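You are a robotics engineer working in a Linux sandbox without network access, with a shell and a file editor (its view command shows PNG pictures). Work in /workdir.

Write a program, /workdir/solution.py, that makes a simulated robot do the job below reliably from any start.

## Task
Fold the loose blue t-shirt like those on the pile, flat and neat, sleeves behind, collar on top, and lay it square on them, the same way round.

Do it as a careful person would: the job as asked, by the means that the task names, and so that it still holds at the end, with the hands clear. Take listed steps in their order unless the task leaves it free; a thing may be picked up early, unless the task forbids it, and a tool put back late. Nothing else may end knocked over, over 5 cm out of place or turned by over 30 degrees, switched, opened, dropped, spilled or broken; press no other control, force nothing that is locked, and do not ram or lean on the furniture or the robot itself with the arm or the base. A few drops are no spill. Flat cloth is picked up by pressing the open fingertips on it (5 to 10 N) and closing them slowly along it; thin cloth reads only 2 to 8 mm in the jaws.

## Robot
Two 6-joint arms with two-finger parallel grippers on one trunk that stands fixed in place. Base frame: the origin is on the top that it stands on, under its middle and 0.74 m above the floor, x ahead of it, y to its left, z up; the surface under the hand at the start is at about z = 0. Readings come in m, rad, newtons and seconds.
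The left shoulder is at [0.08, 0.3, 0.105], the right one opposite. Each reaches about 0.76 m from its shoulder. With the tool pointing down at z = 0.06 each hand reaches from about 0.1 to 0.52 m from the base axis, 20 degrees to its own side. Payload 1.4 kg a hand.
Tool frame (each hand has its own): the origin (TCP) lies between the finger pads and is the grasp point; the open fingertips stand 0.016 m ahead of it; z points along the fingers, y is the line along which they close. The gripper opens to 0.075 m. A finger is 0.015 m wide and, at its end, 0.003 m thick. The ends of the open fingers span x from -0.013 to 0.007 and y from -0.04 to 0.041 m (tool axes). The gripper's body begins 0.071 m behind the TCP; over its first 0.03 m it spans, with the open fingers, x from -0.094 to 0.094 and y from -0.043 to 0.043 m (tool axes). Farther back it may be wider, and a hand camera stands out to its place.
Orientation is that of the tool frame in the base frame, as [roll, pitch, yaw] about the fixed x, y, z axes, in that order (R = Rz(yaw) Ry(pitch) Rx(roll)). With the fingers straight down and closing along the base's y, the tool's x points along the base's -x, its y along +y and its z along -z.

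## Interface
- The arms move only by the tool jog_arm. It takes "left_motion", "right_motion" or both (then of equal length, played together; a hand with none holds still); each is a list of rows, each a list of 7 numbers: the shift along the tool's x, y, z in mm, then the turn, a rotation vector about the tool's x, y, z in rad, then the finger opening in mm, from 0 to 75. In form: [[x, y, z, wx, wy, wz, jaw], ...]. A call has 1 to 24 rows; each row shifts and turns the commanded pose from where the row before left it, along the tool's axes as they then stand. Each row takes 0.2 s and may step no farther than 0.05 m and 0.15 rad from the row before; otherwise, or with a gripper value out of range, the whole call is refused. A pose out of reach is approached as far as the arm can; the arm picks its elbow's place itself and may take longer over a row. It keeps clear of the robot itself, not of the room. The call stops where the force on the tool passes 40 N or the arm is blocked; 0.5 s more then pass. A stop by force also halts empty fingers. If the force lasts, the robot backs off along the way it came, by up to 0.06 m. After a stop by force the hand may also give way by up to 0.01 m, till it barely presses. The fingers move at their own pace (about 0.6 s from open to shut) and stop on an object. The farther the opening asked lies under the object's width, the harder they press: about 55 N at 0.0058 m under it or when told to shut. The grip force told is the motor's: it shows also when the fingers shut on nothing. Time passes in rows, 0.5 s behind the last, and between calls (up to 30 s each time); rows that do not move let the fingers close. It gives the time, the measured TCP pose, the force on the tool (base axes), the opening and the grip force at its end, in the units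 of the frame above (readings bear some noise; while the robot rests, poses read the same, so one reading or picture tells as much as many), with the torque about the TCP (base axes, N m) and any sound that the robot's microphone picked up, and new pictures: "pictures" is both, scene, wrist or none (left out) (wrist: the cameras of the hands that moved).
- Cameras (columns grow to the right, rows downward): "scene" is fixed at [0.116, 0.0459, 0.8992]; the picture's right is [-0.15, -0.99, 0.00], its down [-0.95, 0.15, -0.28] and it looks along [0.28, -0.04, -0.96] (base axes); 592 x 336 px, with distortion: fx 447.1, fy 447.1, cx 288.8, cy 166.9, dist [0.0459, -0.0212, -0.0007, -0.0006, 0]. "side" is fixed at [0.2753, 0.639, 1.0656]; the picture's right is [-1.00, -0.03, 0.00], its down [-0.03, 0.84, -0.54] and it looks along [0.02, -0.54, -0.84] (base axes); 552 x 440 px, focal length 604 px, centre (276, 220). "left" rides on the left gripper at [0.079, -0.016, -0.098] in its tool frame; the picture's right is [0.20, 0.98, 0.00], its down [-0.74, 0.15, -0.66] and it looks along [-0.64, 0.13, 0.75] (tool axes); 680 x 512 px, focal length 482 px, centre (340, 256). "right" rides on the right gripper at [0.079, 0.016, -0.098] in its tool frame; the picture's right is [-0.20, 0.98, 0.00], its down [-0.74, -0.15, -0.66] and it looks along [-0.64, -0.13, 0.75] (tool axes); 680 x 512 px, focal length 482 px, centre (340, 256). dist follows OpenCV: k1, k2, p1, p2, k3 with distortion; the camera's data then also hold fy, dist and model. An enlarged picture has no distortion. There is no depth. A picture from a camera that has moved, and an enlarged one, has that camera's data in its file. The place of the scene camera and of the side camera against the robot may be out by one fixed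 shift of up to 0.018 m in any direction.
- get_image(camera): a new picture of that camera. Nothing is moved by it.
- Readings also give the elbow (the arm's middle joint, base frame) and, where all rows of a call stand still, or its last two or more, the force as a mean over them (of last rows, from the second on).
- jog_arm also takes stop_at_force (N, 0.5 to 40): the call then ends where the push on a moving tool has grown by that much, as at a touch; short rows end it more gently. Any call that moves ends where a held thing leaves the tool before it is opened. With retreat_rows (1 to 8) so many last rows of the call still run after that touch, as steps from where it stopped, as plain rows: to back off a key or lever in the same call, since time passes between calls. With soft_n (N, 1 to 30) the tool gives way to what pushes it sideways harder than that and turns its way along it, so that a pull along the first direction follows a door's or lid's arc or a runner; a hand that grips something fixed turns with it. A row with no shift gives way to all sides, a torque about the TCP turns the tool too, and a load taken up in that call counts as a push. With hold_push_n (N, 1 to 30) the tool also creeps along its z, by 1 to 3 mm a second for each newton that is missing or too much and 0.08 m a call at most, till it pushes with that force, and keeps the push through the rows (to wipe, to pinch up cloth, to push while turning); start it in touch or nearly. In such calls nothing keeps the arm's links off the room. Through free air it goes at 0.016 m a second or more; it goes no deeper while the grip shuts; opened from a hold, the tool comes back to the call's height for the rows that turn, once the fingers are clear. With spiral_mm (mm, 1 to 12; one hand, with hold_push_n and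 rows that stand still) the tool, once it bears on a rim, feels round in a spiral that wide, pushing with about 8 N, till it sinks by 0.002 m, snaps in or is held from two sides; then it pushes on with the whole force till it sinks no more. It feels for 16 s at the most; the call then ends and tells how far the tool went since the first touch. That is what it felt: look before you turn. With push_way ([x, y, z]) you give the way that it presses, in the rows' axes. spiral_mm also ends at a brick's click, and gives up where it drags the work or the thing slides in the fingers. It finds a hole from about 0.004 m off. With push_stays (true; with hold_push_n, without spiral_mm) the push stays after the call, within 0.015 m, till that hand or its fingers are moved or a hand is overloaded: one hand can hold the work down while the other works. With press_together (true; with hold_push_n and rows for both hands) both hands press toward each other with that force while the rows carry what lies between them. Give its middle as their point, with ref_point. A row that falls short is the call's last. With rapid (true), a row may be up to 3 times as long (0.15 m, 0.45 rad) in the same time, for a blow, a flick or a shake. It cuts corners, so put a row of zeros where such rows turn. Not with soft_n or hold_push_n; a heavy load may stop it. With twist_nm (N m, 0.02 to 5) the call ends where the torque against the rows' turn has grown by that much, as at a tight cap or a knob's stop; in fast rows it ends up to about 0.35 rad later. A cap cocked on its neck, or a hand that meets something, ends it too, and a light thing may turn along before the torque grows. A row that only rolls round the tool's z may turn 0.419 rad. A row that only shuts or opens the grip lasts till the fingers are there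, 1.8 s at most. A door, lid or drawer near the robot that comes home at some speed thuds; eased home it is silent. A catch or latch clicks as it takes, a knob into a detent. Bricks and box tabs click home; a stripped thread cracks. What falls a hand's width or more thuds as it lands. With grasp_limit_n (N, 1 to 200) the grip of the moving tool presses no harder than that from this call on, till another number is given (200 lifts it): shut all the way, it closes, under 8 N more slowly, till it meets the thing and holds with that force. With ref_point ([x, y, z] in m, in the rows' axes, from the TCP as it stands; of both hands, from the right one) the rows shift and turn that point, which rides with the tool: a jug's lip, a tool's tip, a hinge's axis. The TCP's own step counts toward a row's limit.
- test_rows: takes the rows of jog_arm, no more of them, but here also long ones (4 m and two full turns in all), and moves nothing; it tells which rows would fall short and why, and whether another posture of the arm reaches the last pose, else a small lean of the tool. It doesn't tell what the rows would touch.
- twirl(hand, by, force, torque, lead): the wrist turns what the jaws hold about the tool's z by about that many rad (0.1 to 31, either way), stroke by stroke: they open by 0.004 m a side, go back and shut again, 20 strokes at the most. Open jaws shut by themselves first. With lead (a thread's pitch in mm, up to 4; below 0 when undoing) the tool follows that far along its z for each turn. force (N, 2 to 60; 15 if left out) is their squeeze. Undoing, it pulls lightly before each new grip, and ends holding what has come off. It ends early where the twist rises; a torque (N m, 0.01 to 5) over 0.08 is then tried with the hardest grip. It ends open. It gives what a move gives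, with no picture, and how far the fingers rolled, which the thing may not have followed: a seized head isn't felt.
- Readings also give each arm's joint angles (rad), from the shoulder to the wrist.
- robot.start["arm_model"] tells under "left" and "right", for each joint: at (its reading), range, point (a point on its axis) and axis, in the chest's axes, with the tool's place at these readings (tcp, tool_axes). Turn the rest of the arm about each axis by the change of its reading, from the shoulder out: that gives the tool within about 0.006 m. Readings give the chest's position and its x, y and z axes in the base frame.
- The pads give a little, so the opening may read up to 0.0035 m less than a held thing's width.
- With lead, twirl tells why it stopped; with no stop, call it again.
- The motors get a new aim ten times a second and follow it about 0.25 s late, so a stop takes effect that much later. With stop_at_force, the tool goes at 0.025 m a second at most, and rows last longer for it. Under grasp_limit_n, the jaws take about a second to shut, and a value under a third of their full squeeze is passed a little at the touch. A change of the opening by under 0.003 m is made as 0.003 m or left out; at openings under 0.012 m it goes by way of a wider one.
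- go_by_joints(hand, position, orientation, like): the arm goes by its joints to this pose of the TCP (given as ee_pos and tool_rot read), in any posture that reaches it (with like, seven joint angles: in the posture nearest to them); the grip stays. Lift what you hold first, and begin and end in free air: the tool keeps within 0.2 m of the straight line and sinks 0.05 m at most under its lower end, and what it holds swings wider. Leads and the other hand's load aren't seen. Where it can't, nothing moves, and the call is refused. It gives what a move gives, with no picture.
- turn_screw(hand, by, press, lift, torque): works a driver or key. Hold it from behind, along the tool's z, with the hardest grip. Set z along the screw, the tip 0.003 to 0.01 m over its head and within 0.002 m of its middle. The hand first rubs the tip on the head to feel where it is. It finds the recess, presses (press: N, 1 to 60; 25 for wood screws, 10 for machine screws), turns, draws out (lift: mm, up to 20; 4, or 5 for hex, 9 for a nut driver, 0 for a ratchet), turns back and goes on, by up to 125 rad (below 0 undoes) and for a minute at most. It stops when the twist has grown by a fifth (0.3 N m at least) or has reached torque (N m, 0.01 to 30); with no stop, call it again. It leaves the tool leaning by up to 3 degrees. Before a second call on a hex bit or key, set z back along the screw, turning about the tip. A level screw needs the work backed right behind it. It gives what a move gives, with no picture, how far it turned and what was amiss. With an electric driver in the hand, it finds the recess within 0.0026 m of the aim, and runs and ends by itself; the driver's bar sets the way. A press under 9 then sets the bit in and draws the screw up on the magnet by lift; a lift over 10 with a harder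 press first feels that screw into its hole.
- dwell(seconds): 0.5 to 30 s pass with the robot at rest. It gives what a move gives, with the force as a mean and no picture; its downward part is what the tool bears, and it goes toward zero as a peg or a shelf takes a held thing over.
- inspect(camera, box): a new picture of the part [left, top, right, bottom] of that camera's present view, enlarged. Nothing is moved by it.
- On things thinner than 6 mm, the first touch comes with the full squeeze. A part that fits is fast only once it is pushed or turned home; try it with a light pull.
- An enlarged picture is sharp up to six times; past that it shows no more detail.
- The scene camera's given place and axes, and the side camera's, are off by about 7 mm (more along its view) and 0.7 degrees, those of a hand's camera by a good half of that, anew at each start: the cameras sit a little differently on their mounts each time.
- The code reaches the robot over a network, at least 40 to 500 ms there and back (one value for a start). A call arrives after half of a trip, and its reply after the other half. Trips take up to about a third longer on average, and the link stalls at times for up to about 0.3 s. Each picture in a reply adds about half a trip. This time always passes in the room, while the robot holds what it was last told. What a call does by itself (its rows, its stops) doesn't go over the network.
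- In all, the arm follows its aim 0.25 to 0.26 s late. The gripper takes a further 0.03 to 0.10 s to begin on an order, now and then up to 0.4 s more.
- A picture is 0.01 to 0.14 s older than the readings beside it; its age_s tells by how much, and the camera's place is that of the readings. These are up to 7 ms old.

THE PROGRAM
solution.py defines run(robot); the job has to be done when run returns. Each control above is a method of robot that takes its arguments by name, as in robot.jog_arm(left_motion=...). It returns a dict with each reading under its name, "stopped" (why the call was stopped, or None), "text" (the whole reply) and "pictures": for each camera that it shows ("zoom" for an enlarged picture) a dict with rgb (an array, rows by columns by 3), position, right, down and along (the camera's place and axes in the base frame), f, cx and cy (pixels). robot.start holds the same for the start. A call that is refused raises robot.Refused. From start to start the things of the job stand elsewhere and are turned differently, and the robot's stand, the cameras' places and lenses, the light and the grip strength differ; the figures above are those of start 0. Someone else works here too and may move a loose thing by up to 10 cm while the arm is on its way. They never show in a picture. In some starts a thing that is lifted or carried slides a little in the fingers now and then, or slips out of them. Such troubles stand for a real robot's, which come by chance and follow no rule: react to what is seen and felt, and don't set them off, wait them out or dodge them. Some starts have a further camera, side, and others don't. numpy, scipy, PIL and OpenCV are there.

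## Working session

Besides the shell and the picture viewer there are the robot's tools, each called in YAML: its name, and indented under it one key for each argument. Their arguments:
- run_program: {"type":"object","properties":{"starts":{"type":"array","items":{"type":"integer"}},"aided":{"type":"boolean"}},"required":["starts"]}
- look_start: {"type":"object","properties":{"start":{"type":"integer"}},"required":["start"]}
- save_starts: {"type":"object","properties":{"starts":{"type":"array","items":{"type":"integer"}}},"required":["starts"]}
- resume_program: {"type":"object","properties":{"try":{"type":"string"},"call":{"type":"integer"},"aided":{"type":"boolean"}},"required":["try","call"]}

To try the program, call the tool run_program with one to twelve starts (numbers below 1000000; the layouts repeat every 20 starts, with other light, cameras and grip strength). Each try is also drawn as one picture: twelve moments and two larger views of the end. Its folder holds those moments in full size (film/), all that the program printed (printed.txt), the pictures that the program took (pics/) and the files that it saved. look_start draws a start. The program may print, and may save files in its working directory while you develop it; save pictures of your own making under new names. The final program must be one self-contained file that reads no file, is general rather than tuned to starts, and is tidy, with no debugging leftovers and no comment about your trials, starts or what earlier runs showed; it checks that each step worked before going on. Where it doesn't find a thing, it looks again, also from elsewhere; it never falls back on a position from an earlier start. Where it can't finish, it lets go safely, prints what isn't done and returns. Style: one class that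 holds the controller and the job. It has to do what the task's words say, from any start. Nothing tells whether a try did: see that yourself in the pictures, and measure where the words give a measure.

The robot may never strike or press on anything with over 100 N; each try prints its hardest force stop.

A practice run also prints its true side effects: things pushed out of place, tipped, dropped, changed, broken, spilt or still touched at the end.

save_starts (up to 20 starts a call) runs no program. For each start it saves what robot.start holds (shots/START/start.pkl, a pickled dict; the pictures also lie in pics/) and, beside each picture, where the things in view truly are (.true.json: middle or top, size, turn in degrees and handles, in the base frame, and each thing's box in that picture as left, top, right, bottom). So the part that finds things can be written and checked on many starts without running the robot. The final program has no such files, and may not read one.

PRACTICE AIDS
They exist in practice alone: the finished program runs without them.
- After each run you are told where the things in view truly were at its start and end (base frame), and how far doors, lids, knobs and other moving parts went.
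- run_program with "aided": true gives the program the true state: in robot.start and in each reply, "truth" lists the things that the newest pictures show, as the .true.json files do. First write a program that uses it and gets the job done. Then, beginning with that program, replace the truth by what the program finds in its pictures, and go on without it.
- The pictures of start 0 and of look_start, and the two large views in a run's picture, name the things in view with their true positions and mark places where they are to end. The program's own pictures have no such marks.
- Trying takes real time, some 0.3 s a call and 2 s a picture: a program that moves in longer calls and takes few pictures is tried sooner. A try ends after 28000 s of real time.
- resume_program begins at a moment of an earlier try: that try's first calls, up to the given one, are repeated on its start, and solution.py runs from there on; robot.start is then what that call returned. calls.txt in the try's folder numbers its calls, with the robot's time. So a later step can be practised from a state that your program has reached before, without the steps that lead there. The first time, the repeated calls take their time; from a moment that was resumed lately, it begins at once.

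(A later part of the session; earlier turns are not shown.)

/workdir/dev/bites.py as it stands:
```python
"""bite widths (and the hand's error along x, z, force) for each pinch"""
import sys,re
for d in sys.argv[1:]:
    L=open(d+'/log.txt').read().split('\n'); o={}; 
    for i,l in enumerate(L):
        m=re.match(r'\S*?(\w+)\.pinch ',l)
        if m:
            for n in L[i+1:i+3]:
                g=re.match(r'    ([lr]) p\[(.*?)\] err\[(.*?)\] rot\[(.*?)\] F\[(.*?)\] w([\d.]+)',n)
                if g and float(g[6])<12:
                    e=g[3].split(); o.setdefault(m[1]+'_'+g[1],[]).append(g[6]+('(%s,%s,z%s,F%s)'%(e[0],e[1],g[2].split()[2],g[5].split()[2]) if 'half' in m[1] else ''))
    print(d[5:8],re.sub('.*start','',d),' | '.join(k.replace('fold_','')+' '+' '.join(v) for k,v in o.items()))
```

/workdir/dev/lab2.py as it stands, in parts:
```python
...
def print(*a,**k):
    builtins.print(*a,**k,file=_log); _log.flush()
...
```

```bash
cd /workdir; python3 dev/last.py /tmp/a.png 4 runs/041_*; python3 dev/ev.py runs/041_*; grep "STOP\|Not done\|strayed\|uncurl " runs/041_*/log.txt; for d in runs/041_*; do echo $d $(grep -m1 "^folded" $d/log.txt) $(grep -m1 "^half" $d/log.txt | grep -o "top_z': [0-9.]*"); done
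```

```text
320 u -100..102 neck 96,5 hem 88 89 v -90..91 mid 3 1 rot 0.01 top 0.082 low 44 pile moved [-0.  1.]
320 u -99..97 neck 103,5 hem 86 90 v -94..90 mid 7 -2 rot 0.01 top 0.073 low 46 pile moved [0. 1.]
321 u -107..97 neck 93,17 hem 74 64 v -76..101 mid -2 13 rot 0.05 top 0.083 low 47 pile moved [0. 1.]
321 u -100..103 neck 100,2 hem 81 66 v -90..85 mid 5 -2 rot 0.04 top 0.082 low 46 pile moved [0. 1.]
321 u -102..107 neck 101,4 hem 79 65 v -88..87 mid 4 -0 rot 0.04 top 0.071 low 43 pile moved [0. 1.]
322 u -97..101 neck 100,23 hem 70 91 v -95..98 mid 6 1 rot 0.08 top 0.081 low 44 pile moved [-1.  0.]
322 u -99..101 neck 105,12 hem 74 82 v -98..92 mid 7 -3 rot 0.08 top 0.083 low 43 pile moved [-1.  0.]
322 u -105..108 neck 109,15 hem 72 83 v -98..97 mid 6 -1 rot 0.09 top 0.075 low 45 pile moved [0. 0.]
323 u -104..100 neck 101,-3 hem 76 82 v -94..85 mid 3 -4 rot -0.03 top 0.083 low 44 pile moved [0. 1.]
323 u -104..99 neck 107,4 hem 75 84 v -95..90 mid 6 -3 rot 0.01 top 0.071 low 45 pile moved [0. 1.]
324 u -93..118 neck 102,19 hem 97 100 v -94..94 mid 9 -0 rot 0.11 top 0.085 low 48 pile moved [0. 0.]
324 u -91..108 neck 104,1 hem 103 92 v -94..81 mid 11 -6 rot 0.03 top 0.085 low 50 pile moved [0. 0.]
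324 u -93..108 neck 109,8 hem 103 92 v -93..97 mid 12 2 rot 0.07 top 0.072 low 41 pile moved [0. 0.]
325 u -109..100 neck 97,12 hem 77 72 v -88..97 mid -1 4 rot 0.04 top 0.079 low 51 pile moved [-1.  2.]
325 u -109..102 neck 101,14 hem 77 71 v -88..102 mid 0 7 rot 0.04 top 0.069 low 49 pile moved [-1.  2.]
326 u -99..142 neck 110,-8 hem 120 50 v -172..66 mid 10 -53 rot -0.65 top 0.083 low 3 pile moved [0. 0.]
326 u -115..133 neck 103,5 hem 102 32 v -148..96 mid -2 -26 rot -0.75 top 0.083 low 13 pile moved [0. 0.]
326 u -115..92 neck 101,7 hem 104 31 v -147..103 mid -2 -22 rot -0.41 top 0.071 low 9 pile moved [0. 0.]
327 u -100..103 neck 91,17 hem 85 84 v -79..105 mid -0 13 rot 0.06 top 0.084 low 46 pile moved [-1.  2.]
327 u -102..104 neck 98,18 hem 85 84 v -81..107 mid 2 13 rot 0.07 top 0.071 low 39 pile moved [-0.  1.]
328 u -121..88 neck 95,-16 hem 70 52 v -111..81 mid -8 -15 rot -0.08 top 0.082 low 49 pile moved [1. 0.]
328 u -104..103 neck 107,10 hem 77 67 v -90..102 mid 6 6 rot 0.03 top 0.079 low 46 pile moved [1. 0.]
328 u -104..103 neck 106,12 hem 77 68 v -89..105 mid 6 8 rot 0.04 top 0.071 low 40 pile moved [1. 0.]
329 u -118..79 neck 90,2 hem 73 58 v -91..88 mid -9 -2 rot 0.01 top 0.084 low 43 pile moved [0. 0.]
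329 u -118..92 neck 94,1 hem 74 57 v -86..88 mid -7 1 rot 0.04 top 0.074 low 43 pile moved [0. 0.]
331 u -98..94 neck 97,5 hem 76 86 v -96..90 mid 4 -3 rot -0.01 top 0.083 low 48 pile moved [-1.  1.]
331 u -103..95 neck 101,2 hem 77 86 v -100..89 mid 3 -6 rot -0.00 top 0.074 low 51 pile moved [-1.  1.]
332 u -98..119 neck 109,39 hem 73 99 v -76..127 mid 10 26 rot 0.15 top 0.087 low 47 pile moved [1. 1.]
332 u -98..101 neck 107,7 hem 73 94 v -94..123 mid 9 14 rot 0.07 top 0.088 low 34 pile moved [1. 1.]
332 u -104..102 neck 109,6 hem 73 95 v -96..111 mid 7 8 rot 0.02 top 0.073 low 47 pile moved [1. 1.]
runs/041_start320/log.txt:fold_half.fold_half.uncurl rt436 t157.3 
runs/041_start324/log.txt:fold_half.fold_half.uncurl rt499 t196.4 
runs/041_start326/log.txt:fold_half.fold_half.uncurl rt440 t174.6 
runs/041_start326/log.txt:Not done: making it lie square and flat (the edges of the shirt do not lie over those of the pile).
runs/041_start327/log.txt:fold_half.fold_half.uncurl rt471 t173.5 
runs/041_start320 folded [ 0.272 -0.031 3.081] [0.212 0.197] top_z': 0.056
runs/041_start321 folded [ 0.266 -0.035 3.062] [0.227 0.187] top_z': 0.043
runs/041_start322 folded [ 0.271 -0.026 3.042] [0.234 0.191] top_z': 0.042
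runs/041_start323 folded [0.266 0.003 3.066] [0.23 0.195] top_z': 0.042
runs/041_start324 folded [ 0.285 -0.058 2.916] [0.213 0.189] top_z': 0.048
runs/041_start325 folded [ 0.259 -0.045 3.09 ] [0.229 0.186] top_z': 0.039
runs/041_start326 folded [ 0.274 -0.045 -3.138] [0.214 0.196] top_z': 0.039
runs/041_start327 folded [ 0.283 -0.046 3.077] [0.215 0.193] top_z': 0.04
runs/041_start328 folded [ 0.272 -0.035 2.996] [0.22 0.189] top_z': 0.041
runs/041_start329 folded [ 0.268 -0.027 3.082] [0.229 0.183] top_z': 0.041
runs/041_start331 folded [ 0.261 -0.046 3.087] [0.23 0.191] top_z': 0.041
runs/041_start332 folded [ 0.272 -0.009 2.961] [0.232 0.194] top_z': 0.044
```

View /tmp/a.png

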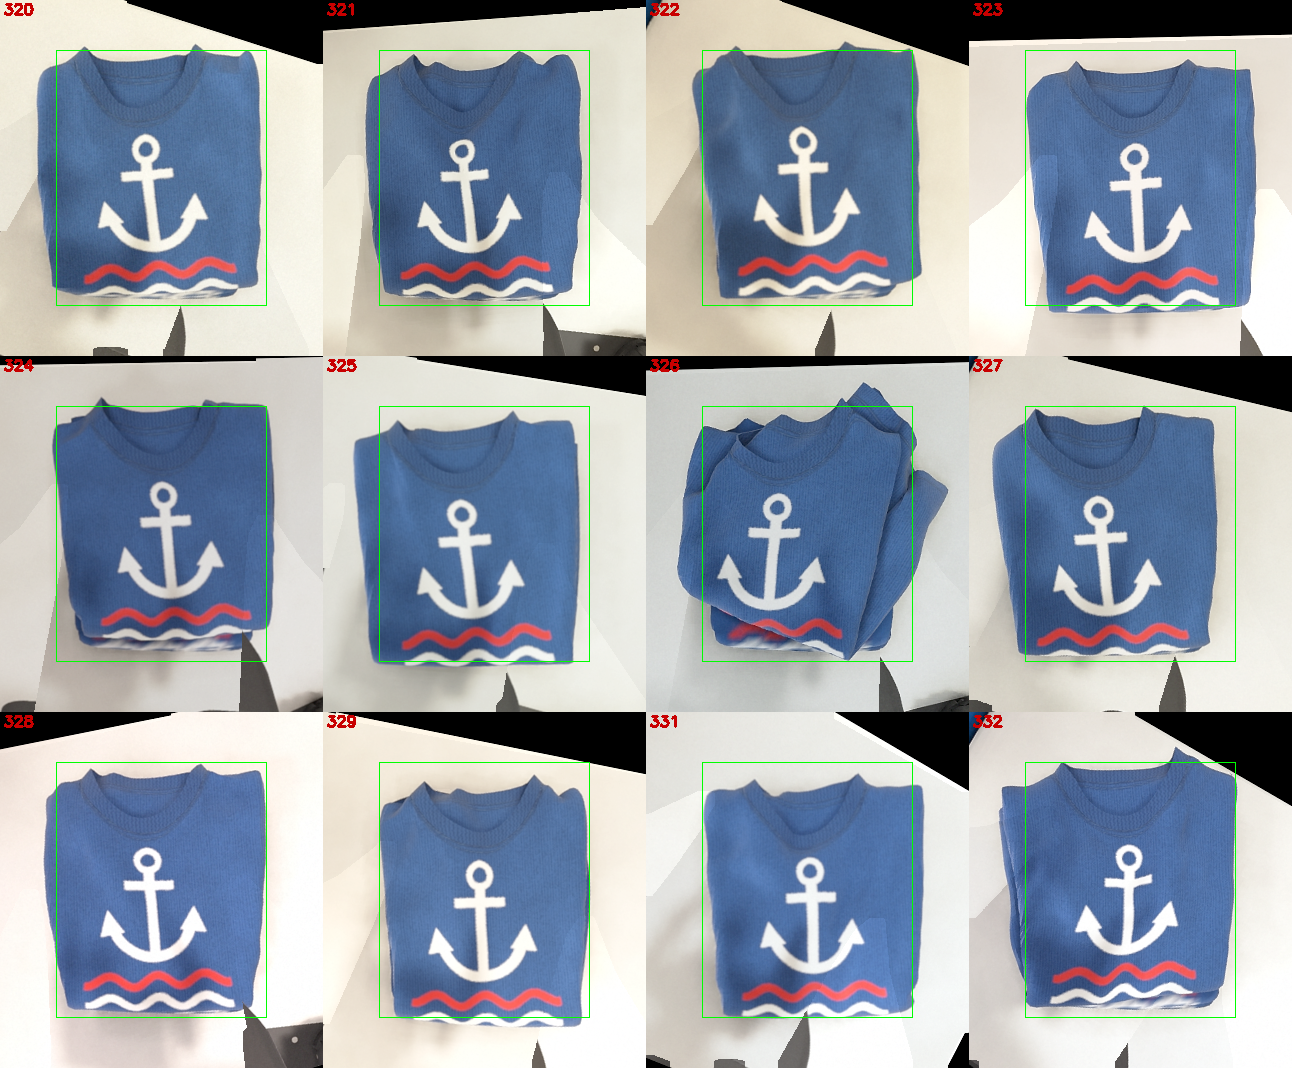

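```bash
cd /workdir; sed -n '/^half/,$p' runs/041_start326/log.txt | cut -c1-330 | head -90; ls runs/041_start326/*.png | tail -32 | tr '\n' ' '; python3 dev/bites.py runs/041_* runs/037_*
```

```text
half {'name': 'blue t-shirt', 'centre': [0.284, -0.048, 0.016], 'corners': [[0.392, 0.016, 0.005], [0.175, 0.029, 0.02], [0.192, -0.149, 0.011], [0.37, -0.135, 0.017]], 'top_z': 0.039, 'own_corners': [[0.194, -0.069, 0.006], [0.238, 0.023, 0.017], [0.23, -0.112, 0.012], [0.232, -0.025, 0.008]], 'lies_open': 0.25, 'neck': [0.175,
see_folded.look_down.go rt448 t186.7 
    l p[244 467 252] err[ 0 -3  0] rot[0 0 0] F[0 3 3] w0.0
see_folded.look_down.go rt450 t188.4 
    l p[244 465 252] err[ 0 -5  0] rot[ 0  0 -1] F[2 2 2] w74.5
see_folded.look_down.go rt452 t190.1 
    l p[275 421 252] err[-1 -6  0] rot[ 0  0 -1] F[-2 -1 -3] w0.0
see_folded.look_down.go rt454 t191.7 
    l p[275 421 251] err[ 0 -6 -1] rot[ 0  0 -1] F[-2 -1 -3] w74.5
folded [ 0.3    0.421 -0.26 ] [0.222 0.19 ]
shove.hover.go rt459 t197.9 
    l p[270 -50  73] err[-4 -6  1] rot[-1  0 -2] F[-5  6 -2] w74.5
bring_to_pile.shove.press rt479 t200.9 
    l p[271 -48  23] err[-3 -3  1] rot[ 0 -1 -2] F[ 0 -1  5] w74.5
bring_to_pile.shove rt588 t209.4 
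    l p[319  22  22] err[-1  2  0] rot[1 0 0] F[ 2 -5  6] w74.5
bring_to_pile.shove.rise rt602 t210.9 
    l p[327  16  92] err[ 7 -4  0] rot[ 0 -1 -1] F[ 0  0 -2] w74.5
see_folded.look_down.go rt612 t220.8 
    l p[320  45 250] err[ 3 -1 -3] rot[ 0  0 -1] F[ 6 -3  3] w0.0
see_folded.look_down.go rt616 t222.5 
    l p[320  44 252] err[ 3 -1  0] rot[0 0 0] F[ 2 -1  1] w74.9
folded [ 0.312  0.026 -0.01 ] [0.214 0.192]
shove.hover.go rt624 t229.4 
    l p[310  24  78] err[-2 -2  6] rot[0 0 1] F[-4  4 -2] w74.9
bring_to_pile.shove.press rt637 t232.3 
    l p[313  24  23] err[ 1 -2  1] rot[ 0 -1 -1] F[-3  2  5] w74.9
bring_to_pile.shove rt662 t235.5 
    l p[352 169  22] err[ 1 -1  0] rot[1 0 0] F[ 4 -3  4] w74.9
bring_to_pile.shove.rise rt675 t237.0 
    l p[357 168  93] err[ 6 -2  1] rot[ 0 -1  0] F[ 0 -1 -2] w74.9
see_folded.look_down.go rt679 t242.6 
    l p[339 192 251] err[ 0 -1 -2] rot[ 1 -1 -1] F[4 1 4] w0.0
see_folded.look_down.go rt681 t244.2 
    l p[339 192 252] err[ 1 -1 -1] rot[0 0 0] F[ 0 -1  0] w74.9
folded [ 0.347  0.167 -0.24 ] [0.213 0.196]
see_folded.look_down.go rt685 t248.6 
    l p[273 425 252] err[-2  0  0] rot[0 0 0] F[2 2 2] w0.0
see_folded.look_down.go rt687 t250.2 
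    l p[273 425 252] err[-2 -1  0] rot[0 0 0] F[1 2 1] w74.5
folded [ 0.301  0.422 -0.257] [0.223 0.19 ]
staged {'name': 'blue t-shirt', 'centre': [0.332, 0.161, 0.014], 'corners': [[0.45, 0.234, 0.012], [0.268, 0.266, 0.013], [0.212, 0.123, 0.005], [0.412, 0.054, 0.016]], 'top_z': 0.036, 'own_corners': [[0.424, 0.16, 0.005], [0.357, 0.077, 0.018], [0.404, 0.208, 0.01], [0.376, 0.129, 0.007]], 'lies_open': 0.26, 'neck': [0.437, 0.1
pinch.hover.go rt695 t258.4 
    l p[336 258  92] err[ 2 -1  1] rot[0 0 0] F[-5  1 -1] w65.5
drag.pinch.press rt705 t261.5 
    l p[335 259  20] err[ 1  0 -1] rot[ 0  0 -1] F[-2  0  6] w65.5
drag.drag.pinch rt714 t263.1 
    l p[337 250  17] err[ 3 -3 -3] rot[0 0 0] F[-1  3  3] w54.4
drag.drag.pinch rt737 t265.8 
    l p[341 227  19] err[ 4 -1  3] rot[ 0 -1  0] F[-5  2  5] w4.0
drag.drag.let_go rt757 t268.4 
    l p[338 247  84] err[ 4  1 -1] rot[1 0 0] F[ 0 -1 -2] w40.0
see_folded.look_down.go rt760 t272.3 
    l p[335 189 249] err[ 0 -2 -4] rot[ 1  0 -1] F[ 3 -1  2] w0.0
see_folded.look_down.go rt762 t274.0 
    l p[334 188 250] err[-1 -2 -3] rot[0 1 0] F[ 2 -1  1] w74.9
folded [ 0.35   0.158 -0.27 ] [0.214 0.199]
staged {'name': 'blue t-shirt', 'centre': [0.335, 0.15, 0.014], 'corners': [[0.453, 0.224, 0.009], [0.278, 0.255, 0.014], [0.214, 0.116, 0.015], [0.415, 0.044, 0.018]], 'top_z': 0.036, 'own_corners': [[0.427, 0.148, 0.005], [0.359, 0.066, 0.019], [0.407, 0.196, 0.01], [0.379, 0.117, 0.007]], 'lies_open': 0.25, 'neck': [0.44, 0.1
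pinch.hover.go rt769 t281.1 
    l p[345 245  95] err[4 0 3] rot[ 0 -1  0] F[-4  2  0] w70.9
drag.pinch.press rt778 t284.3 
    l p[340 246  18] err[ 0  1 -4] rot[ 1  0 -1] F[1 0 5] w70.9
drag.drag.pinch rt787 t285.8 
    l p[342 241  17] err[ 0  1 -4] rot[1 0 0] F[-3  3  4] w58.3
drag.drag.pinch rt814 t288.5 
    l p[347 208  18] err[ 3 -2  3] rot[ 0 -1  0] F[-6  3  2] w4.0
drag.drag.carry rt874 t295.8 
    l p[294 481  79] err[-4 -7  2] rot[ 2 -5  0] F[ 1 -1  2] w4.0
drag.drag.let_go rt892 t298.7 
    l p[296 505 164] err[ 1  0 -3] rot[ 11 -13  -1] F[ 1 -2 -3] w40.0
see_laid.look_down.go rt897 t304.3 
    l p[275 425 253] err[-1 -2  0] rot[ 1  0 -1] F[2 1 3] w0.0
see_laid.look_down.go rt899 t306.2 
    l p[275 425 251] err[-1 -2 -1] rot[-1  0  0] F[1 0 1] w74.9
onpile [ 0.009 -0.021] 0.03
off 0.024 0.057
laid {'name': 'blue t-shirt', 'centre': [0.302, 0.38, 0.053], 'corners': [[0.418, 0.316, 0.028], [0.267, 0.492, 0.064], [0.182, 0.363, 0.056], [0.316, 0.234, 0.003]], 'top_z': 0.083, 'own_corners': [[0.389, 0.291, 0.037], [0.309, 0.257, 0.018], [0.364, 0.434, 0.047], [0.334, 0.36, 0.057]], 'lies_open': 0.27, 'neck': [0.402, 0.38
piles [([0.297, 0.416, 0.031], -104.0), ([0.293, 0.407, 0.01], -107.0)]
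tug [-0.035  0.099] [0. 1.] [-0.005  0.021] -0.034676010623755436
pinch.hover.go rt909 t315.6 
    l p[286 492 107] err[-6 -4  2] rot[-1  1  1] F[-6 -3 -2] w47.9
tug.pinch.press rt927 t318.5 
    l p[292 498  61] err[1 1 0] rot[ 0 -1 -1] F[1 1 5] w47.9
tug.tug.pinch rt941 t320.1 
    l p[291 486  60] err[ 1 -4  0] rot[-1  0  0] F[4 6 5] w35.6
tug.tug.pinch rt969 t322.8 
    l p[288 475  61] err[ 3 -2  4] rot[ 0 -1  1] F[5 4 8] w4.3
tug.tug.carry rt995 t325.0 
    l p[291 506  80] err[ 0 -2  2] rot[0 0 0] F[-4 -5 -2] w4.0
tug.tug.let_go rt1012 t327.5 
runs/041_start326/19_undisturbed_scene.png runs/041_start326/20_find_shirt_scene.png runs/041_start326/21_sides.png runs/041_start326/22_find_shirt_scene.png runs/041_start326/23_undisturbed_scene.png runs/041_start326/24_find_hem_scene.png runs/041_start326/25_look_down_left.png runs/041_start326/26_look_down_left.png runs/041_start326/27_look_down_left.png runs/041_start326/28_look_down_left.png runs/041_start326/29_half.png runs/041_start326/30_look_down_left.png runs/041_start326/31_look_down_left.png runs/041_start326/32_look_down_left.png runs/041_start326/33_look_down_left.png runs/041_start326/34_look_down_left.png runs/041_start326/35_look_down_left.png runs/041_start326/36_look_down_left.png runs/041_start326/37_look_down_left.png runs/041_start326/38_look_down_left.png runs/041_start326/39_look_down_left.png runs/041_start326/40_staged.png runs/041_start326/41_look_down_left.png runs/041_start326/42_look_down_left.png runs/041_start326/43_staged.png runs/041_start326/44_look_down_left.png runs/041_start326/45_look_down_left.png runs/041_start326/46_look_down_left.png runs/041_start326/47_look_down_left.png runs/041_start326/48_look_down_left.png runs/041_start326/49_look_down_left.png runs/041_start326/film.png 041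 320 lay_flap_l 2.6 | lay_flap_r 2.6 | take_shoulders_l 2.2 | take_shoulders_r 1.6 | drag_l 7.4
041 321 lay_flap_l 2.1 | lay_flap_r 2.3 | take_shoulders_l 2.7 | take_shoulders_r 2.5 | drag_l 8.2 | tug_l 9.2
041 322 lay_flap_l 2.7 | lay_flap_r 2.0 | take_shoulders_l 5.0 | take_shoulders_r 4.0 | drag_l 7.0 | tug_l 8.3
041 323 lay_flap_l 2.7 | lay_flap_r 2.1 | take_shoulders_l 3.6 | take_shoulders_r 0.0 3.3 | drag_l 7.8
041 324 lay_flap_l 2.0 | lay_flap_r 2.0 | take_shoulders_l 4.3 | take_shoulders_r 4.0 | drag_l 6.3 | tug_l 7.9
041 325 lay_flap_l 1.9 | lay_flap_r 1.9 | take_shoulders_l 2.6 | take_shoulders_r 2.6 | drag_l 7.4
041 326 lay_flap_l 2.2 | lay_flap_r 2.2 | take_shoulders_l 5.8 | take_shoulders_r 5.0 | drag_l 4.0 4.0 | tug_l 4.3
041 327 lay_flap_l 2.7 | lay_flap_r 2.3 | take_shoulders_l 1.9 | take_shoulders_r 2.3 | drag_l 7.2
041 328 lay_flap_l 2.5 | lay_flap_r 2.0 | take_shoulders_l 3.1 | take_shoulders_r 4.3 | drag_l 6.6 | tug_l 6.2
041 329 lay_flap_l 2.2 | lay_flap_r 1.9 | take_shoulders_l 3.7 | take_shoulders_r 2.5 | drag_l 6.2
041 331 lay_flap_l 2.7 | lay_flap_r 2.5 | take_shoulders_l 2.2 | take_shoulders_r 2.9 | drag_l 7.0
041 332 lay_flap_l 1.9 | lay_flap_r 2.6 | take_shoulders_l 6.1 | take_shoulders_r 3.5 | drag_l 6.7 | tug_l 3.8
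037 280 lay_flap_l 2.5 | lay_flap_r 2.9 | take_shoulders_l 2.2 | take_shoulders_r 2.5 | drag_l 6.8
037 281 lay_flap_l 2.0 | lay_flap_r 2.0 | take_shoulders_l 6.9 | take_shoulders_r 3.6 | drag_l 6.6
037 283 lay_flap_l 2.3 | lay_flap_r 2.6 | take_shoulders_l 5.5 | take_shoulders_r 4.9 | drag_l 6.4
037 284 lay_flap_l 2.7 | lay_flap_r 2.7 | take_shoulders_l 4.3 | take_shoulders_r 2.3 | drag_l 7.4 | tug_l 7.0
037 286 lay_flap_l 2.3 | lay_flap_r 2.7 | take_shoulders_l 4.8 | take_shoulders_r 5.0 | drag_l 6.5 | tug_l 6.3 8.0
037 290 lay_flap_l 2.9 | lay_flap_r 2.6 | take_shoulders_l 3.6 | take_shoulders_r 2.9 | drag_l 7.2
037 293 lay_flap_l 2.6 | lay_flap_r 2.6 | take_shoulders_l 4.2 | take_shoulders_r 2.1 | drag_l 8.6 | tug_l 7.3
037 299 lay_flap_l 2.3 | lay_flap_r 1.9 | take_shoulders_l 2.7 | take_shoulders_r 0.0 2.7 | drag_l 6.1
037 305 lay_flap_l 2.3 | lay_flap_r 2.6 | take_shoulders_l 3.8 | take_shoulders_r 2.3 | drag_l 7.2 | tug_l 9.3
037 307 lay_flap_l 2.0 | lay_flap_r 2.7 | take_shoulders_l 2.9 | take_shoulders_r 3.5 | drag_l 8.5 | tug_l 7.6
037 309 lay_flap_l 2.6 | lay_flap_r 2.6 | take_shoulders_l 2.9 | take_shoulders_r 2.6 | drag_l 6.7
037 317 lay_flap_l 2.6 | lay_flap_r 2.6 | take_shoulders_l 6.3 | take_shoulders_r 2.6 | drag_l 7.9 | tug_l 6.9
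```

```bash
cd /workdir; grep "^half\|^sides\|^staged" runs/041_start326/log.txt; sed -n '/^sides/,/^half/p' runs/041_start326/log.txt | cut -c1-200 | grep -v "^sides\|^half"; python3 -c "
import cv2,numpy as np,glob
def L(n):
    x=cv2.imread(glob.glob('runs/041_start326/%02d_*.png'%n)[0]); return cv2.resize(x,(560,420))
a=[L(n) for n in (21,24,26,28)]; b=[L(n) for n in (35,37,42,45)]
cv2.imwrite('/tmp/a.png',np.vstack([np.hstack(a),np.hstack(b)]))"
```

```text
sides {'name': 'blue t-shirt', 'centre': [0.314, -0.078, 0.008], 'corners': [[0.514, -0.021, 0.008], [0.108, 0.032, 0.006], [0.071, -0.092, 0.007], [0.476, -0.199, 0.004]], 'top_z': 0.028, 'own_corners': [[0.083, -0.083, 0.006], [0.124, 0.008, 0.022], [0.431, -0.171, 0.014], [0.446, -0.045, 0.022]], 'lies_open': 0.45, 'neck': [0.502, -0.111, 0.002]}
half {'name': 'blue t-shirt', 'centre': [0.284, -0.048, 0.016], 'corners': [[0.392, 0.016, 0.005], [0.175, 0.029, 0.02], [0.192, -0.149, 0.011], [0.37, -0.135, 0.017]], 'top_z': 0.039, 'own_corners': [[0.194, -0.069, 0.006], [0.238, 0.023, 0.017], [0.23, -0.112, 0.012], [0.232, -0.025, 0.008]], 'lies_open': 0.25, 'neck': [0.175, -0.054, 0.011]}
staged {'name': 'blue t-shirt', 'centre': [0.332, 0.161, 0.014], 'corners': [[0.45, 0.234, 0.012], [0.268, 0.266, 0.013], [0.212, 0.123, 0.005], [0.412, 0.054, 0.016]], 'top_z': 0.036, 'own_corners': [[0.424, 0.16, 0.005], [0.357, 0.077, 0.018], [0.404, 0.208, 0.01], [0.376, 0.129, 0.007]], 'lies_open': 0.26, 'neck': [0.437, 0.136, 0.009]}
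staged {'name': 'blue t-shirt', 'centre': [0.335, 0.15, 0.014], 'corners': [[0.453, 0.224, 0.009], [0.278, 0.255, 0.014], [0.214, 0.116, 0.015], [0.415, 0.044, 0.018]], 'top_z': 0.036, 'own_corners': [[0.427, 0.148, 0.005], [0.359, 0.066, 0.019], [0.407, 0.196, 0.01], [0.379, 0.117, 0.007]], 'lies_open': 0.25, 'neck': [0.44, 0.125, 0.009]}
shirt [ 0.079 -0.028 -0.193] 0.7
pinch.hover.go rt272 t131.8 
    l p[506 -27  69] err[-3 -3  3] rot[ 0  0 -1] F[-10   5  -4] w64.1
    r p[ 476 -195   69] err[ 3 -1  3] rot[ 0 -1  0] F[-5  0 -1] w64.1
take_shoulders.pinch.press rt280 t135.3 
    l p[511 -33  26] err[ 0 -7  4] rot[ -8 -11   3] F[ 0 -1  2] w64.1
    r p[ 472 -195   19] err[-1  0 -3] rot[0 0 1] F[0 0 4] w64.1
fold_half.take_shoulders.pinch rt290 t136.9 
    l p[490 -29  17] err[-15  -2  -4] rot[-5 -6  2] F[-5  5  2] w52.2
    r p[ 470 -193   18] err[ 2 -2 -2] rot[0 0 0] F[ 9 -3  4] w52.2
fold_half.take_shoulders.pinch rt309 t139.7 
    l p[485 -32  18] err[-5 -1  2] rot[-5 -6  3] F[-5  3  2] w5.8
    r p[ 446 -175   15] err[-1 -2 -1] rot[ 0  0 -1] F[ 6 -1  6] w5.0
fold_half.lay_over.carry rt327 t142.4 
    l p[587 -57  56] err[-2 -3 18] rot[-6 -9  1] F[-3  2  1] w5.8
    r p[ 544 -196   41] err[-3 -1  4] rot[0 0 0] F[0 2 2] w2.5
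fold_half.lay_over.carry rt367 t147.8 
    l p[225  23  53] err[ 0 -2  1] rot[-1  0  0] F[ 0 -1  2] w5.8
    r p[ 251 -125   51] err[-2 -1 -1] rot[0 0 0] F[-1  2  2] w2.5
fold_half.lay_over.let_go rt421 t155.1 
    l p[192  21 114] err[ 2 -4  2] rot[-1 -1  0] F[ 0  1 -3] w29.5
    r p[ 220 -119  114] err[2 3 2] rot[ 1 -1  0] F[ 1 -1 -3] w30.6
fold_half.park.go rt426 t158.8 
    r p[ 301 -302  130] err[ 1 -2  0] rot[0 0 0] F[-5  0 -3] w74.9
see_folded.look_down.go rt430 t165.5 
    l p[294 -32 255] err[-1 -1  2] rot[ 0 -1 -1] F[-6  2 -4] w0.0
see_folded.look_down.go rt432 t167.2 
    l p[294 -32 255] err[-2 -1  3] rot[0 0 0] F[-6  2 -4] w74.9
folded [ 0.274 -0.045 -3.138] [0.214 0.196]
fold_half.uncurl.go rt434 t171.3 
    l p[282 -47 116] err[-1 -3  4] rot[0 0 1] F[-4  6 -3] w74.9
fold_half.fold_half.uncurl rt440 t174.6 
    l p[155 -47  57] err[ 1 -1 -6] rot[1 0 0] F[ 4 -7  1] w74.9
fold_half.uncurl.rise rt441 t176.2 
    l p[155 -48 133] err[ 1 -3  0] rot[-6 -1  1] F[-1  0 -3] w74.9
see_folded.look_down.go rt443 t179.6 
    l p[278 -20 249] err[ 1 -2 -3] rot[1 0 0] F[ 4 -3  3] w0.0
see_folded.look_down.go rt444 t181.4 
    l p[278 -22 250] err[ 1 -3 -2] rot[0 1 0] F[ 4 -3  3] w74.9
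folded [ 0.274 -0.045 -3.138] [0.218 0.196]
```

View /tmp/a.png

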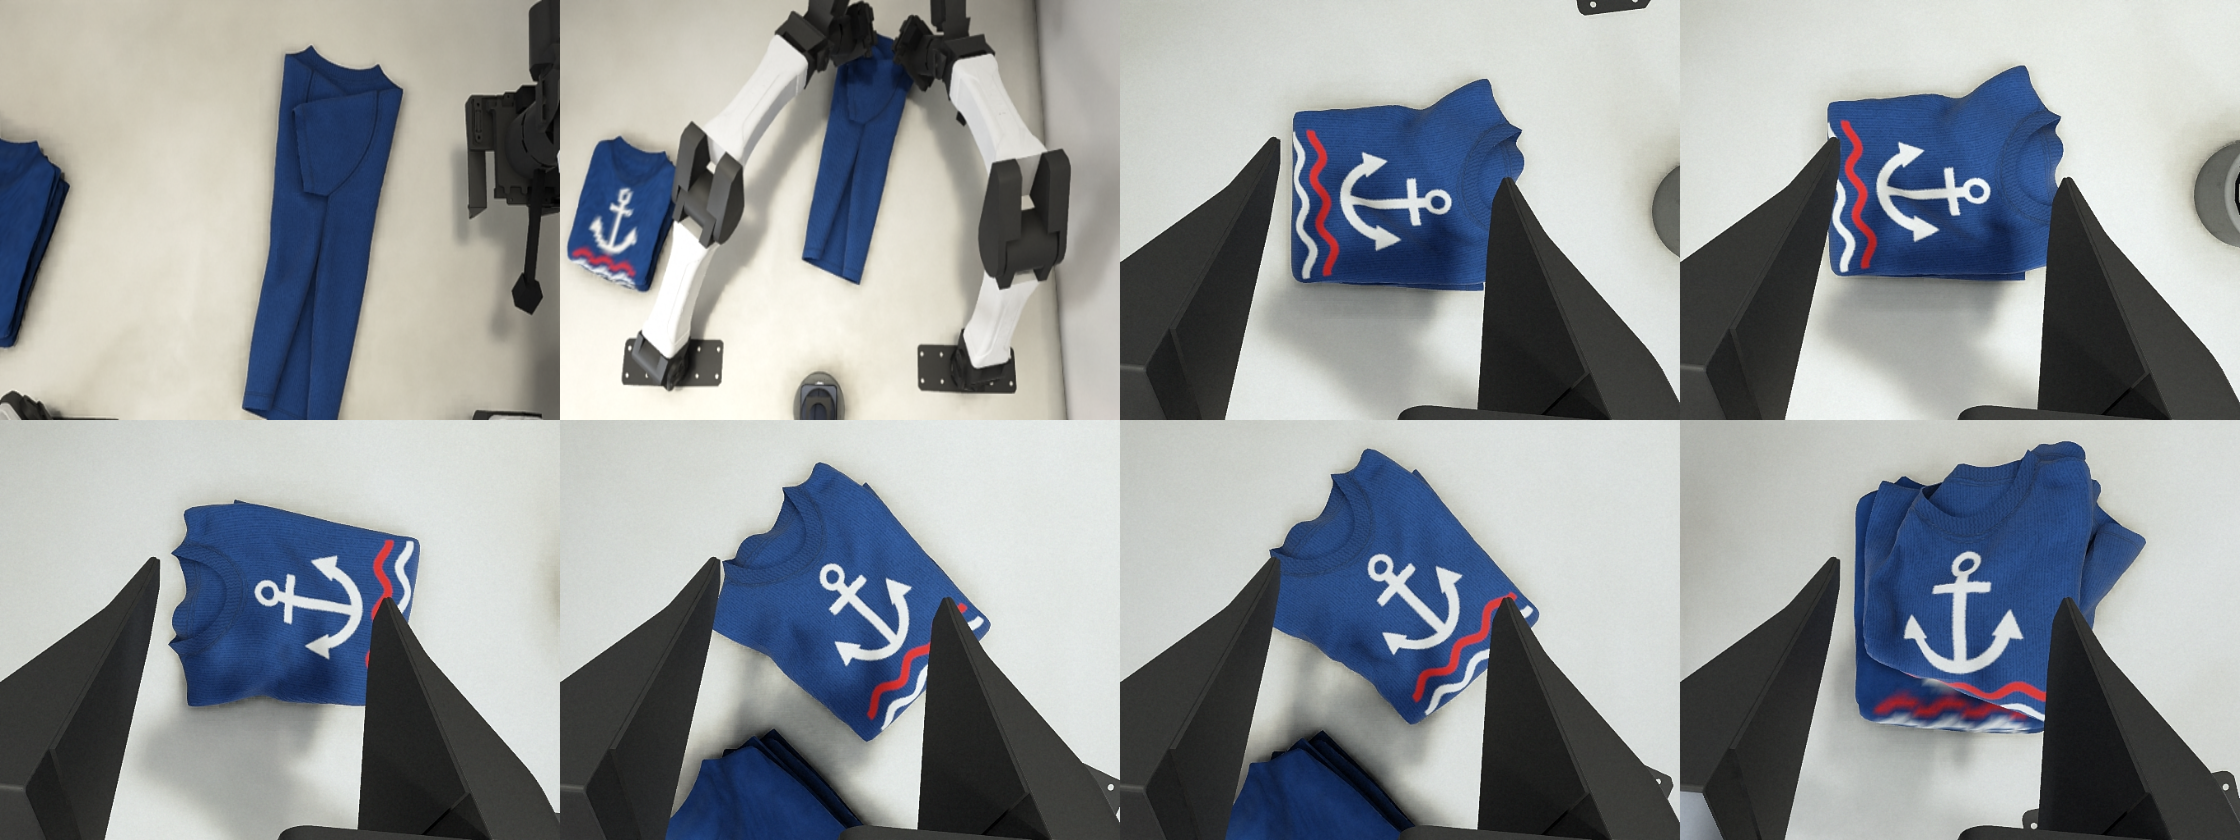

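```bash
cd /workdir; python3 dev/bites.py runs/02[6-9]_* runs/03[0-5]_* runs/037_* runs/041_* 2>/dev/null | grep -o "^[0-9]* [0-9]*\|drag_l[ .0-9]*" | paste -sd' ' | sed 's/ \(0[0-9][0-9] [0-9]*\) drag/\n\1 drag/g' | awk '{ if ($4<5.5) print }' ; cat dev/wd.py; python3 dev/wd.py runs/041_* runs/037_* runs/035_*; grep "^shirt" runs/041_start326/log.txt
```

```text
026 140 drag_l 5.0 
027 170 drag_l 4.6 
028 186 drag_l 5.3
029 202 drag_l 5.1
029 206 drag_l 4.1 
029 215 drag_l 5.4
030 231 drag_l 5.3  031 228 032 228
033 251 drag_l 5.2
035 275 drag_l 4.7 5.0
041 326 drag_l 4.0 4.0 
"""usage: wd.py runs...: widths along the strip, and of the bundle at its stages"""
import sys,glob,re,os,json
import numpy as np,cv2
exec(open('/workdir/dev/p1.py').read())
np.set_printoptions(precision=0,suppress=True,linewidth=220)
num=lambda s:[float(x) for x in re.findall(r'-?\d+\.?\d*(?:e-?\d+)?',s)]
def load(f):
    c=json.load(open(f[:-4]+'.json')); c={k:(np.array(v) if isinstance(v,list) else v) for k,v in c.items()}; c['rgb']=cv2.imread(f)[...,::-1].copy(); return c
def sil(fs,z,near):
    ev=0
    for f in fs:
        c=load(f); cl,tb=cloth_and_table(c['rgb']); ev=ev+top_view(c,1.0*cl-tb,z)
    return silhouette(np.clip(ev,-1,1),near)
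P=np.load('/workdir/dev/piles.npy'); A=[]
for d in sys.argv[1:]:
    k=int(re.sub('.*start','',d))%20; L=open(d+'/log.txt').read().split('\n')
    i=[j for j,l in enumerate(L) if l.startswith('sides')][0]; fr=np.array(num([l for l in L[:i] if l.startswith('shirt')][-1])[:3])
    q=into(fr,sil(glob.glob(d+'/*_sides.png'),0.008,place(fr,0.2,0)))
    def lr(q,us): return [[q[np.abs(q[:,0]-u)<0.006,1].max()+0.001,-q[np.abs(q[:,0]-u)<0.006,1].min()+0.001] for u in us]
    s=np.array(lr(q,(0.025,0.11,0.21,0.31,0.39)))*1000; row=[*s[:,0],*s[:,1]]
    fs=sorted(glob.glob(d+'/[0-9]*_look_down_left.png'),key=lambda f:int(os.path.basename(f).split('_')[0]))
    b=np.array(num([l for l in L if l.startswith('folded')][0])[:3]); n=int(os.path.basename(glob.glob(d+'/*_half.png')[0]).split('_')[0])
    pre=[f for f in fs if int(os.path.basename(f).split('_')[0])<n][-2:]
    q=into(b,sil(pre,0.015,b)); row+=list(np.array(lr(q,(-0.08,0,0.075))).sum(1)*1000)
    o=sil(fs[-2:],0.057,P[k]); f2,_=rectangle(o,P[k][2]); row+=list(np.array(lr(into(f2,o),(-0.08,0,0.075))).sum(1)*1000)
    A.append(row); r=np.array(row); print(d[-4:],'L',r[:5],'R',r[5:10],'half',r[10:13],'end',r[13:])
for r in (np.mean(A,0),np.std(A,0)): print('     L',r[:5],'R',r[5:10],'half',r[10:13],'end',r[13:])
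t320 L [94. 90. 86. 90. 95.] R [14. 92. 94. 92. 95.] half [189. 193. 193.] end [186. 199. 198.]
t321 L [84. 83. 85. 88. 96.] R [77. 82. 83. 87. 94.] half [174. 183. 183.] end [175. 190. 190.]
t322 L [88. 86. 86. 89. 95.] R [85. 88. 90. 92. 95.] half [181. 183. 189.] end [181. 193. 201.]
t323 L [90. 90. 90. 90. 94.] R [87. 92. 91. 91. 96.] half [185. 187. 189.] end [182. 198. 202.]
t324 L [91. 90. 83. 88. 94.] R [86. 87. 86. 89. 92.] half [181. 188. 188.] end [177. 191. 194.]
t325 L [92. 89. 85. 88. 90.] R [33. 92. 90. 90. 91.] half [180. 183. 185.] end [184. 195. 199.]
t326 L [69. 72. 72. 83. 91.] R [60. 75. 80. 85. 93.] half [164. 174. 186.] end [183. 220. 192.]
t327 L [85. 84. 80. 87. 95.] R [81. 85. 86. 91. 96.] half [173. 181. 192.] end [173. 194. 197.]
t328 L [80. 79. 83. 92. 96.] R [73. 79. 80. 87. 94.] half [174. 182. 188.] end [173. 193. 194.]
t329 L [80. 79. 83. 88. 93.] R [75. 80. 84. 88. 92.] half [169. 175. 181.] end [167. 181. 183.]
t331 L [90. 88. 83. 89. 94.] R [86. 89. 89. 91. 93.] half [178. 185. 189.] end [178. 190. 196.]
t332 L [90. 88. 87. 90. 96.] R [39. 89. 89. 91. 96.] half [184. 190. 192.] end [184. 202. 210.]
t280 L [90. 89. 89. 90. 93.] R [69. 90. 89. 90. 95.] half [185. 183. 188.] end [185. 199. 202.]
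t281 L [84. 83. 81. 88. 93.] R [69. 87. 88. 90. 95.] half [169. 175. 179.] end [172. 184. 181.]
t283 L [78. 90. 86. 89. 95.] R [86. 89. 90. 91. 93.] half [182. 190. 192.] end [183. 196. 199.]
t284 L [87. 86. 82. 87. 92.] R [-32.  87.  85.  89.  93.] half [172. 180. 185.] end [172. 185. 191.]
t286 L [81. 83. 85. 90. 97.] R [78. 82. 84. 90. 96.] half [175. 183. 192.] end [170. 190. 197.]
t290 L [94. 87. 82. 88. 95.] R [78. 90. 90. 92. 97.] half [176. 183. 187.] end [183. 191. 193.]
t293 L [88. 86. 88. 87. 91.] R [51. 89. 90. 92. 93.] half [181. 183. 183.] end [178. 188. 196.]
t299 L [80. 82. 79. 85. 92.] R [77. 84. 86. 88. 92.] half [170. 175. 179.] end [170. 186. 188.]
t305 L [82. 83. 84. 87. 92.] R [77. 83. 84. 87. 90.] half [170. 173. 180.] end [170. 184. 187.]
t307 L [91. 90. 87. 90. 96.] R [91. 91. 92. 92. 97.] half [187. 191. 191.] end [188. 202. 209.]
t309 L [86. 88. 87. 89. 95.] R [86. 88. 89. 90. 92.] half [183. 186. 186.] end [183. 195. 204.]
t317 L [57. 90. 84. 89. 94.] R [89. 92. 89. 91. 94.] half [179. 188. 189.] end [178. 192. 198.]
t262 L [93. 90. 88. 90. 96.] R [ 92.  94.  93.  96. 100.] half [182. 190. 196.] end [183. 197. 201.]
t268 L [89. 87. 85. 89. 93.] R [86. 87. 87. 89. 93.] half [180. 186. 188.] end [182. 190. 196.]
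t270 L [93. 90. 87. 91. 93.] R [79. 93. 93. 92. 94.] half [185. 190. 195.] end [183. 193. 198.]
t272 L [89. 86. 82. 88. 93.] R [84. 88. 89. 91. 93.] half [176. 183. 185.] end [171. 186. 198.]
t273 L [93. 92. 94. 94. 97.] R [91. 92. 91. 92. 95.] half [194. 198. 197.] end [188. 202. 202.]
t274 L [90. 89. 85. 88. 93.] R [39. 93. 93. 92. 95.] half [179. 186. 187.] end [178. 192. 195.]
t275 L [83. 83. 76. 84. 92.] R [80. 86. 89. 88. 92.] half [174. 179. 181.] end [174. 190. 193.]
t276 L [88. 92. 90. 92. 95.] R [88. 92. 88. 91. 93.] half [179. 186. 185.] end [179. 194. 201.]
t278 L [85. 86. 83. 88. 93.] R [83. 87. 87. 89. 93.] half [177. 181. 184.] end [178. 191. 199.]
t285 L [86. 86. 83. 87. 92.] R [84. 87. 89. 90. 92.] half [177. 183. 186.] end [177. 188. 193.]
t287 L [96. 91. 85. 90. 94.] R [77. 94. 95. 93. 95.] half [185. 189. 194.] end [184. 198. 207.]
t289 L [94. 90. 85. 90. 94.] R [49. 91. 88. 91. 92.] half [180. 184. 185.] end [182. 194. 207.]
     L [86. 87. 84. 89. 94.] R [71. 88. 88. 90. 94.] half [179. 184. 187.] end [179. 193. 197.]
     L [7. 4. 4. 2. 2.] R [25.  4.  4.  2.  2.] half [6. 5. 5.] end [5. 7. 6.]
shirt [ 0.111  0.024 -0.181] 0.91
shirt [0.128 0.019 0.02 ] 0.95
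shirt [0.084 0.017 0.014] 0.94
shirt [0.085 0.003 0.014] 0.92
shirt [0.086 0.003 0.015] 0.83
shirt [0.086 0.003 0.015] 0.83
shirt [ 0.087 -0.014 -0.245] 0.79
shirt [ 0.079 -0.028 -0.194] 0.7
shirt [ 0.079 -0.028 -0.193] 0.7
```

```bash
cd /workdir; python3 -c "
import cv2,numpy as np,glob
fs=sorted(glob.glob('runs/041_start326/[01]*find_shirt*.png')+glob.glob('runs/041_start326/20*.png'))
print(fs)
a=[cv2.imread(f) for f in fs]
while len(a)%3: a.append(a[0]*0)
cv2.imwrite('/tmp/a.png',np.vstack([np.hstack(a[i:i+3]) for i in range(0,len(a),3)]))"; sed -n '/^cal/,/^sides/p' runs/041_start326/log.txt | cut -c1-150
```

```text
['runs/041_start326/00_find_shirt_scene.png', 'runs/041_start326/02_find_shirt_scene.png', 'runs/041_start326/04_find_shirt_scene.png', 'runs/041_start326/13_find_shirt_scene.png', 'runs/041_start326/15_find_shirt_scene.png', 'runs/041_start326/16_find_shirt_scene.png', 'runs/041_start326/18_find_shirt_scene.png', 'runs/041_start326/20_find_shirt_scene.png']
calibrate.park.go rt79 t46.9 
    l p[222 473 150] err[2 3 0] rot[1 0 0] F[2 3 3] w74.9
lay_out.calibrate.go rt81 t49.3 
    r p[ 206 -100  126] err[0 1 1] rot[0 0 0] F[-3 -5 -4] w74.9
lay_out.calibrate.go rt84 t52.6 
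    r p[ 466 -159  127] err[-1 -2  2] rot[ 1  0 -2] F[-7 -2 -3] w74.9
lay_out.calibrate.go rt87 t54.9 
    r p[ 418 -177  119] err[ 0  0 -6] rot[0 1 1] F[7 3 3] w74.9
calibrate.park.go rt89 t58.8 
    r p[ 303 -301  128] err[ 3 -1 -2] rot[0 0 1] F[5 1 2] w74.9
cal [0.956 1.    1.    0.97  1.    1.    1.   ]
find_shirt.park.go rt111 t68.6 
    l p[222 472 150] err[2 2 0] rot[1 0 0] F[-4 -3 -3] w74.9
shirt [0.085 0.003 0.014] 0.92
pinch.hover.go rt115 t72.0 
    l p[397 252  67] err[ 2 -3  2] rot[ 0 -1 -1] F[-6  0 -1] w46.1
lay_flap.pinch.press rt117 t75.4 
    l p[396 251  16] err[ 0 -4 -3] rot[0 0 0] F[0 0 3] w46.1
fold_side.lay_flap.pinch rt122 t76.9 
    l p[409 244  19] err[10 -6  0] rot[-1 -2  0] F[-6  1  0] w34.2
fold_side.lay_flap.pinch rt132 t79.7 
    l p[409 236  16] err[ 9 -4  1] rot[-1 -2  0] F[-6  0  1] w2.2
fold_side.lay_flap.carry rt156 t83.8 
    l p[435 -31  43] err[0 2 9] rot[ -8 -10   1] F[-6  5  0] w2.2
fold_side.lay_flap.let_go rt165 t86.4 
    l p[435 -57  98] err[ 1  0 -6] rot[-7 -7  2] F[ 1  0 -2] w29.5
find_shirt.park.go rt167 t90.6 
    l p[215 471 151] err[-5  1  1] rot[1 1 0] F[2 1 2] w74.9
shirt [0.086 0.003 0.015] 0.83
shirt [0.086 0.003 0.015] 0.83
slide_shirt.hover.go rt171 t95.0 
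    l p[302  56  70] err[-3 -4  2] rot[-1  0 -1] F[-5  5 -2] w40.0
    r p[ 289 -124   70] err[1 5 2] rot[1 0 0] F[-5 -3 -2] w40.0
put_right.slide_shirt.press rt180 t98.3 
    l p[302  55  16] err[-3 -5 -2] rot[-1  0  0] F[ 0 -2  6] w40.0
    r p[ 285 -127   13] err[-2  3 -5] rot[0 0 0] F[2 1 5] w40.0
fold_sides.put_right.slide_shirt rt194 t100.3 
    l p[308 -20  17] err[  1 -15  -1] rot[-3 -1  0] F[-5  6  0] w40.0
    r p[ 244 -193   13] err[-8 -3 -5] rot[0 2 0] F[5 4 3] w40.0
put_right.slide_shirt.rise rt202 t101.8 
    l p[300  -6  82] err[-7 -2 -6] rot[-3 -1  0] F[ 2 -2 -1] w40.0
    r p[ 257 -188   86] err[ 4  3 -2] rot[ 1 -1  0] F[-1  0 -4] w40.0
find_shirt.park.go rt205 t105.4 
    l p[221 470 150] err[1 0 0] rot[1 0 1] F[2 2 3] w74.9
    r p[ 300 -301  131] err[ 0 -1  1] rot[0 0 0] F[-5  0 -4] w74.9
shirt [ 0.087 -0.014 -0.245] 0.79
pinch.hover.go rt209 t108.4 
    r p[ 331 -330   64] err[-1 -1  0] rot[0 0 1] F[0 0 3] w46.1
lay_flap.pinch.press rt212 t111.8 
    r p[ 332 -329   15] err[ 0  0 -4] rot[0 0 0] F[0 1 3] w46.1
fold_side.lay_flap.pinch rt216 t113.3 
    r p[ 346 -324   17] err[10  1 -1] rot[ 1 -2  0] F[-4  0  0] w34.2
fold_side.lay_flap.pinch rt226 t116.0 
    r p[ 348 -315   14] err[ 8 -1 -1] rot[ 0 -2  0] F[-5  0  1] w2.2
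fold_side.lay_flap.carry rt252 t120.2 
    r p[435 -61  43] err[-2 -5  3] rot[ 1 -2  0] F[-10  -5  -3] w2.2
fold_side.lay_flap.let_go rt265 t123.2 
    r p[440 -33 103] err[-3 -1 -7] rot[ 6 -8 -1] F[ 1 -2 -3] w30.2
find_shirt.park.go rt266 t125.7 
    r p[ 300 -302  126] err[ 0 -2 -4] rot[ 0  0 -1] F[4 1 2] w74.9
shirt [ 0.079 -0.028 -0.194] 0.7
sides {'name': 'blue t-shirt', 'centre': [0.314, -0.078, 0.008], 'corners': [[0.514, -0.021, 0.008], [0.108, 0.032, 0.006], [0.071, -0.092, 0.007], [0
```

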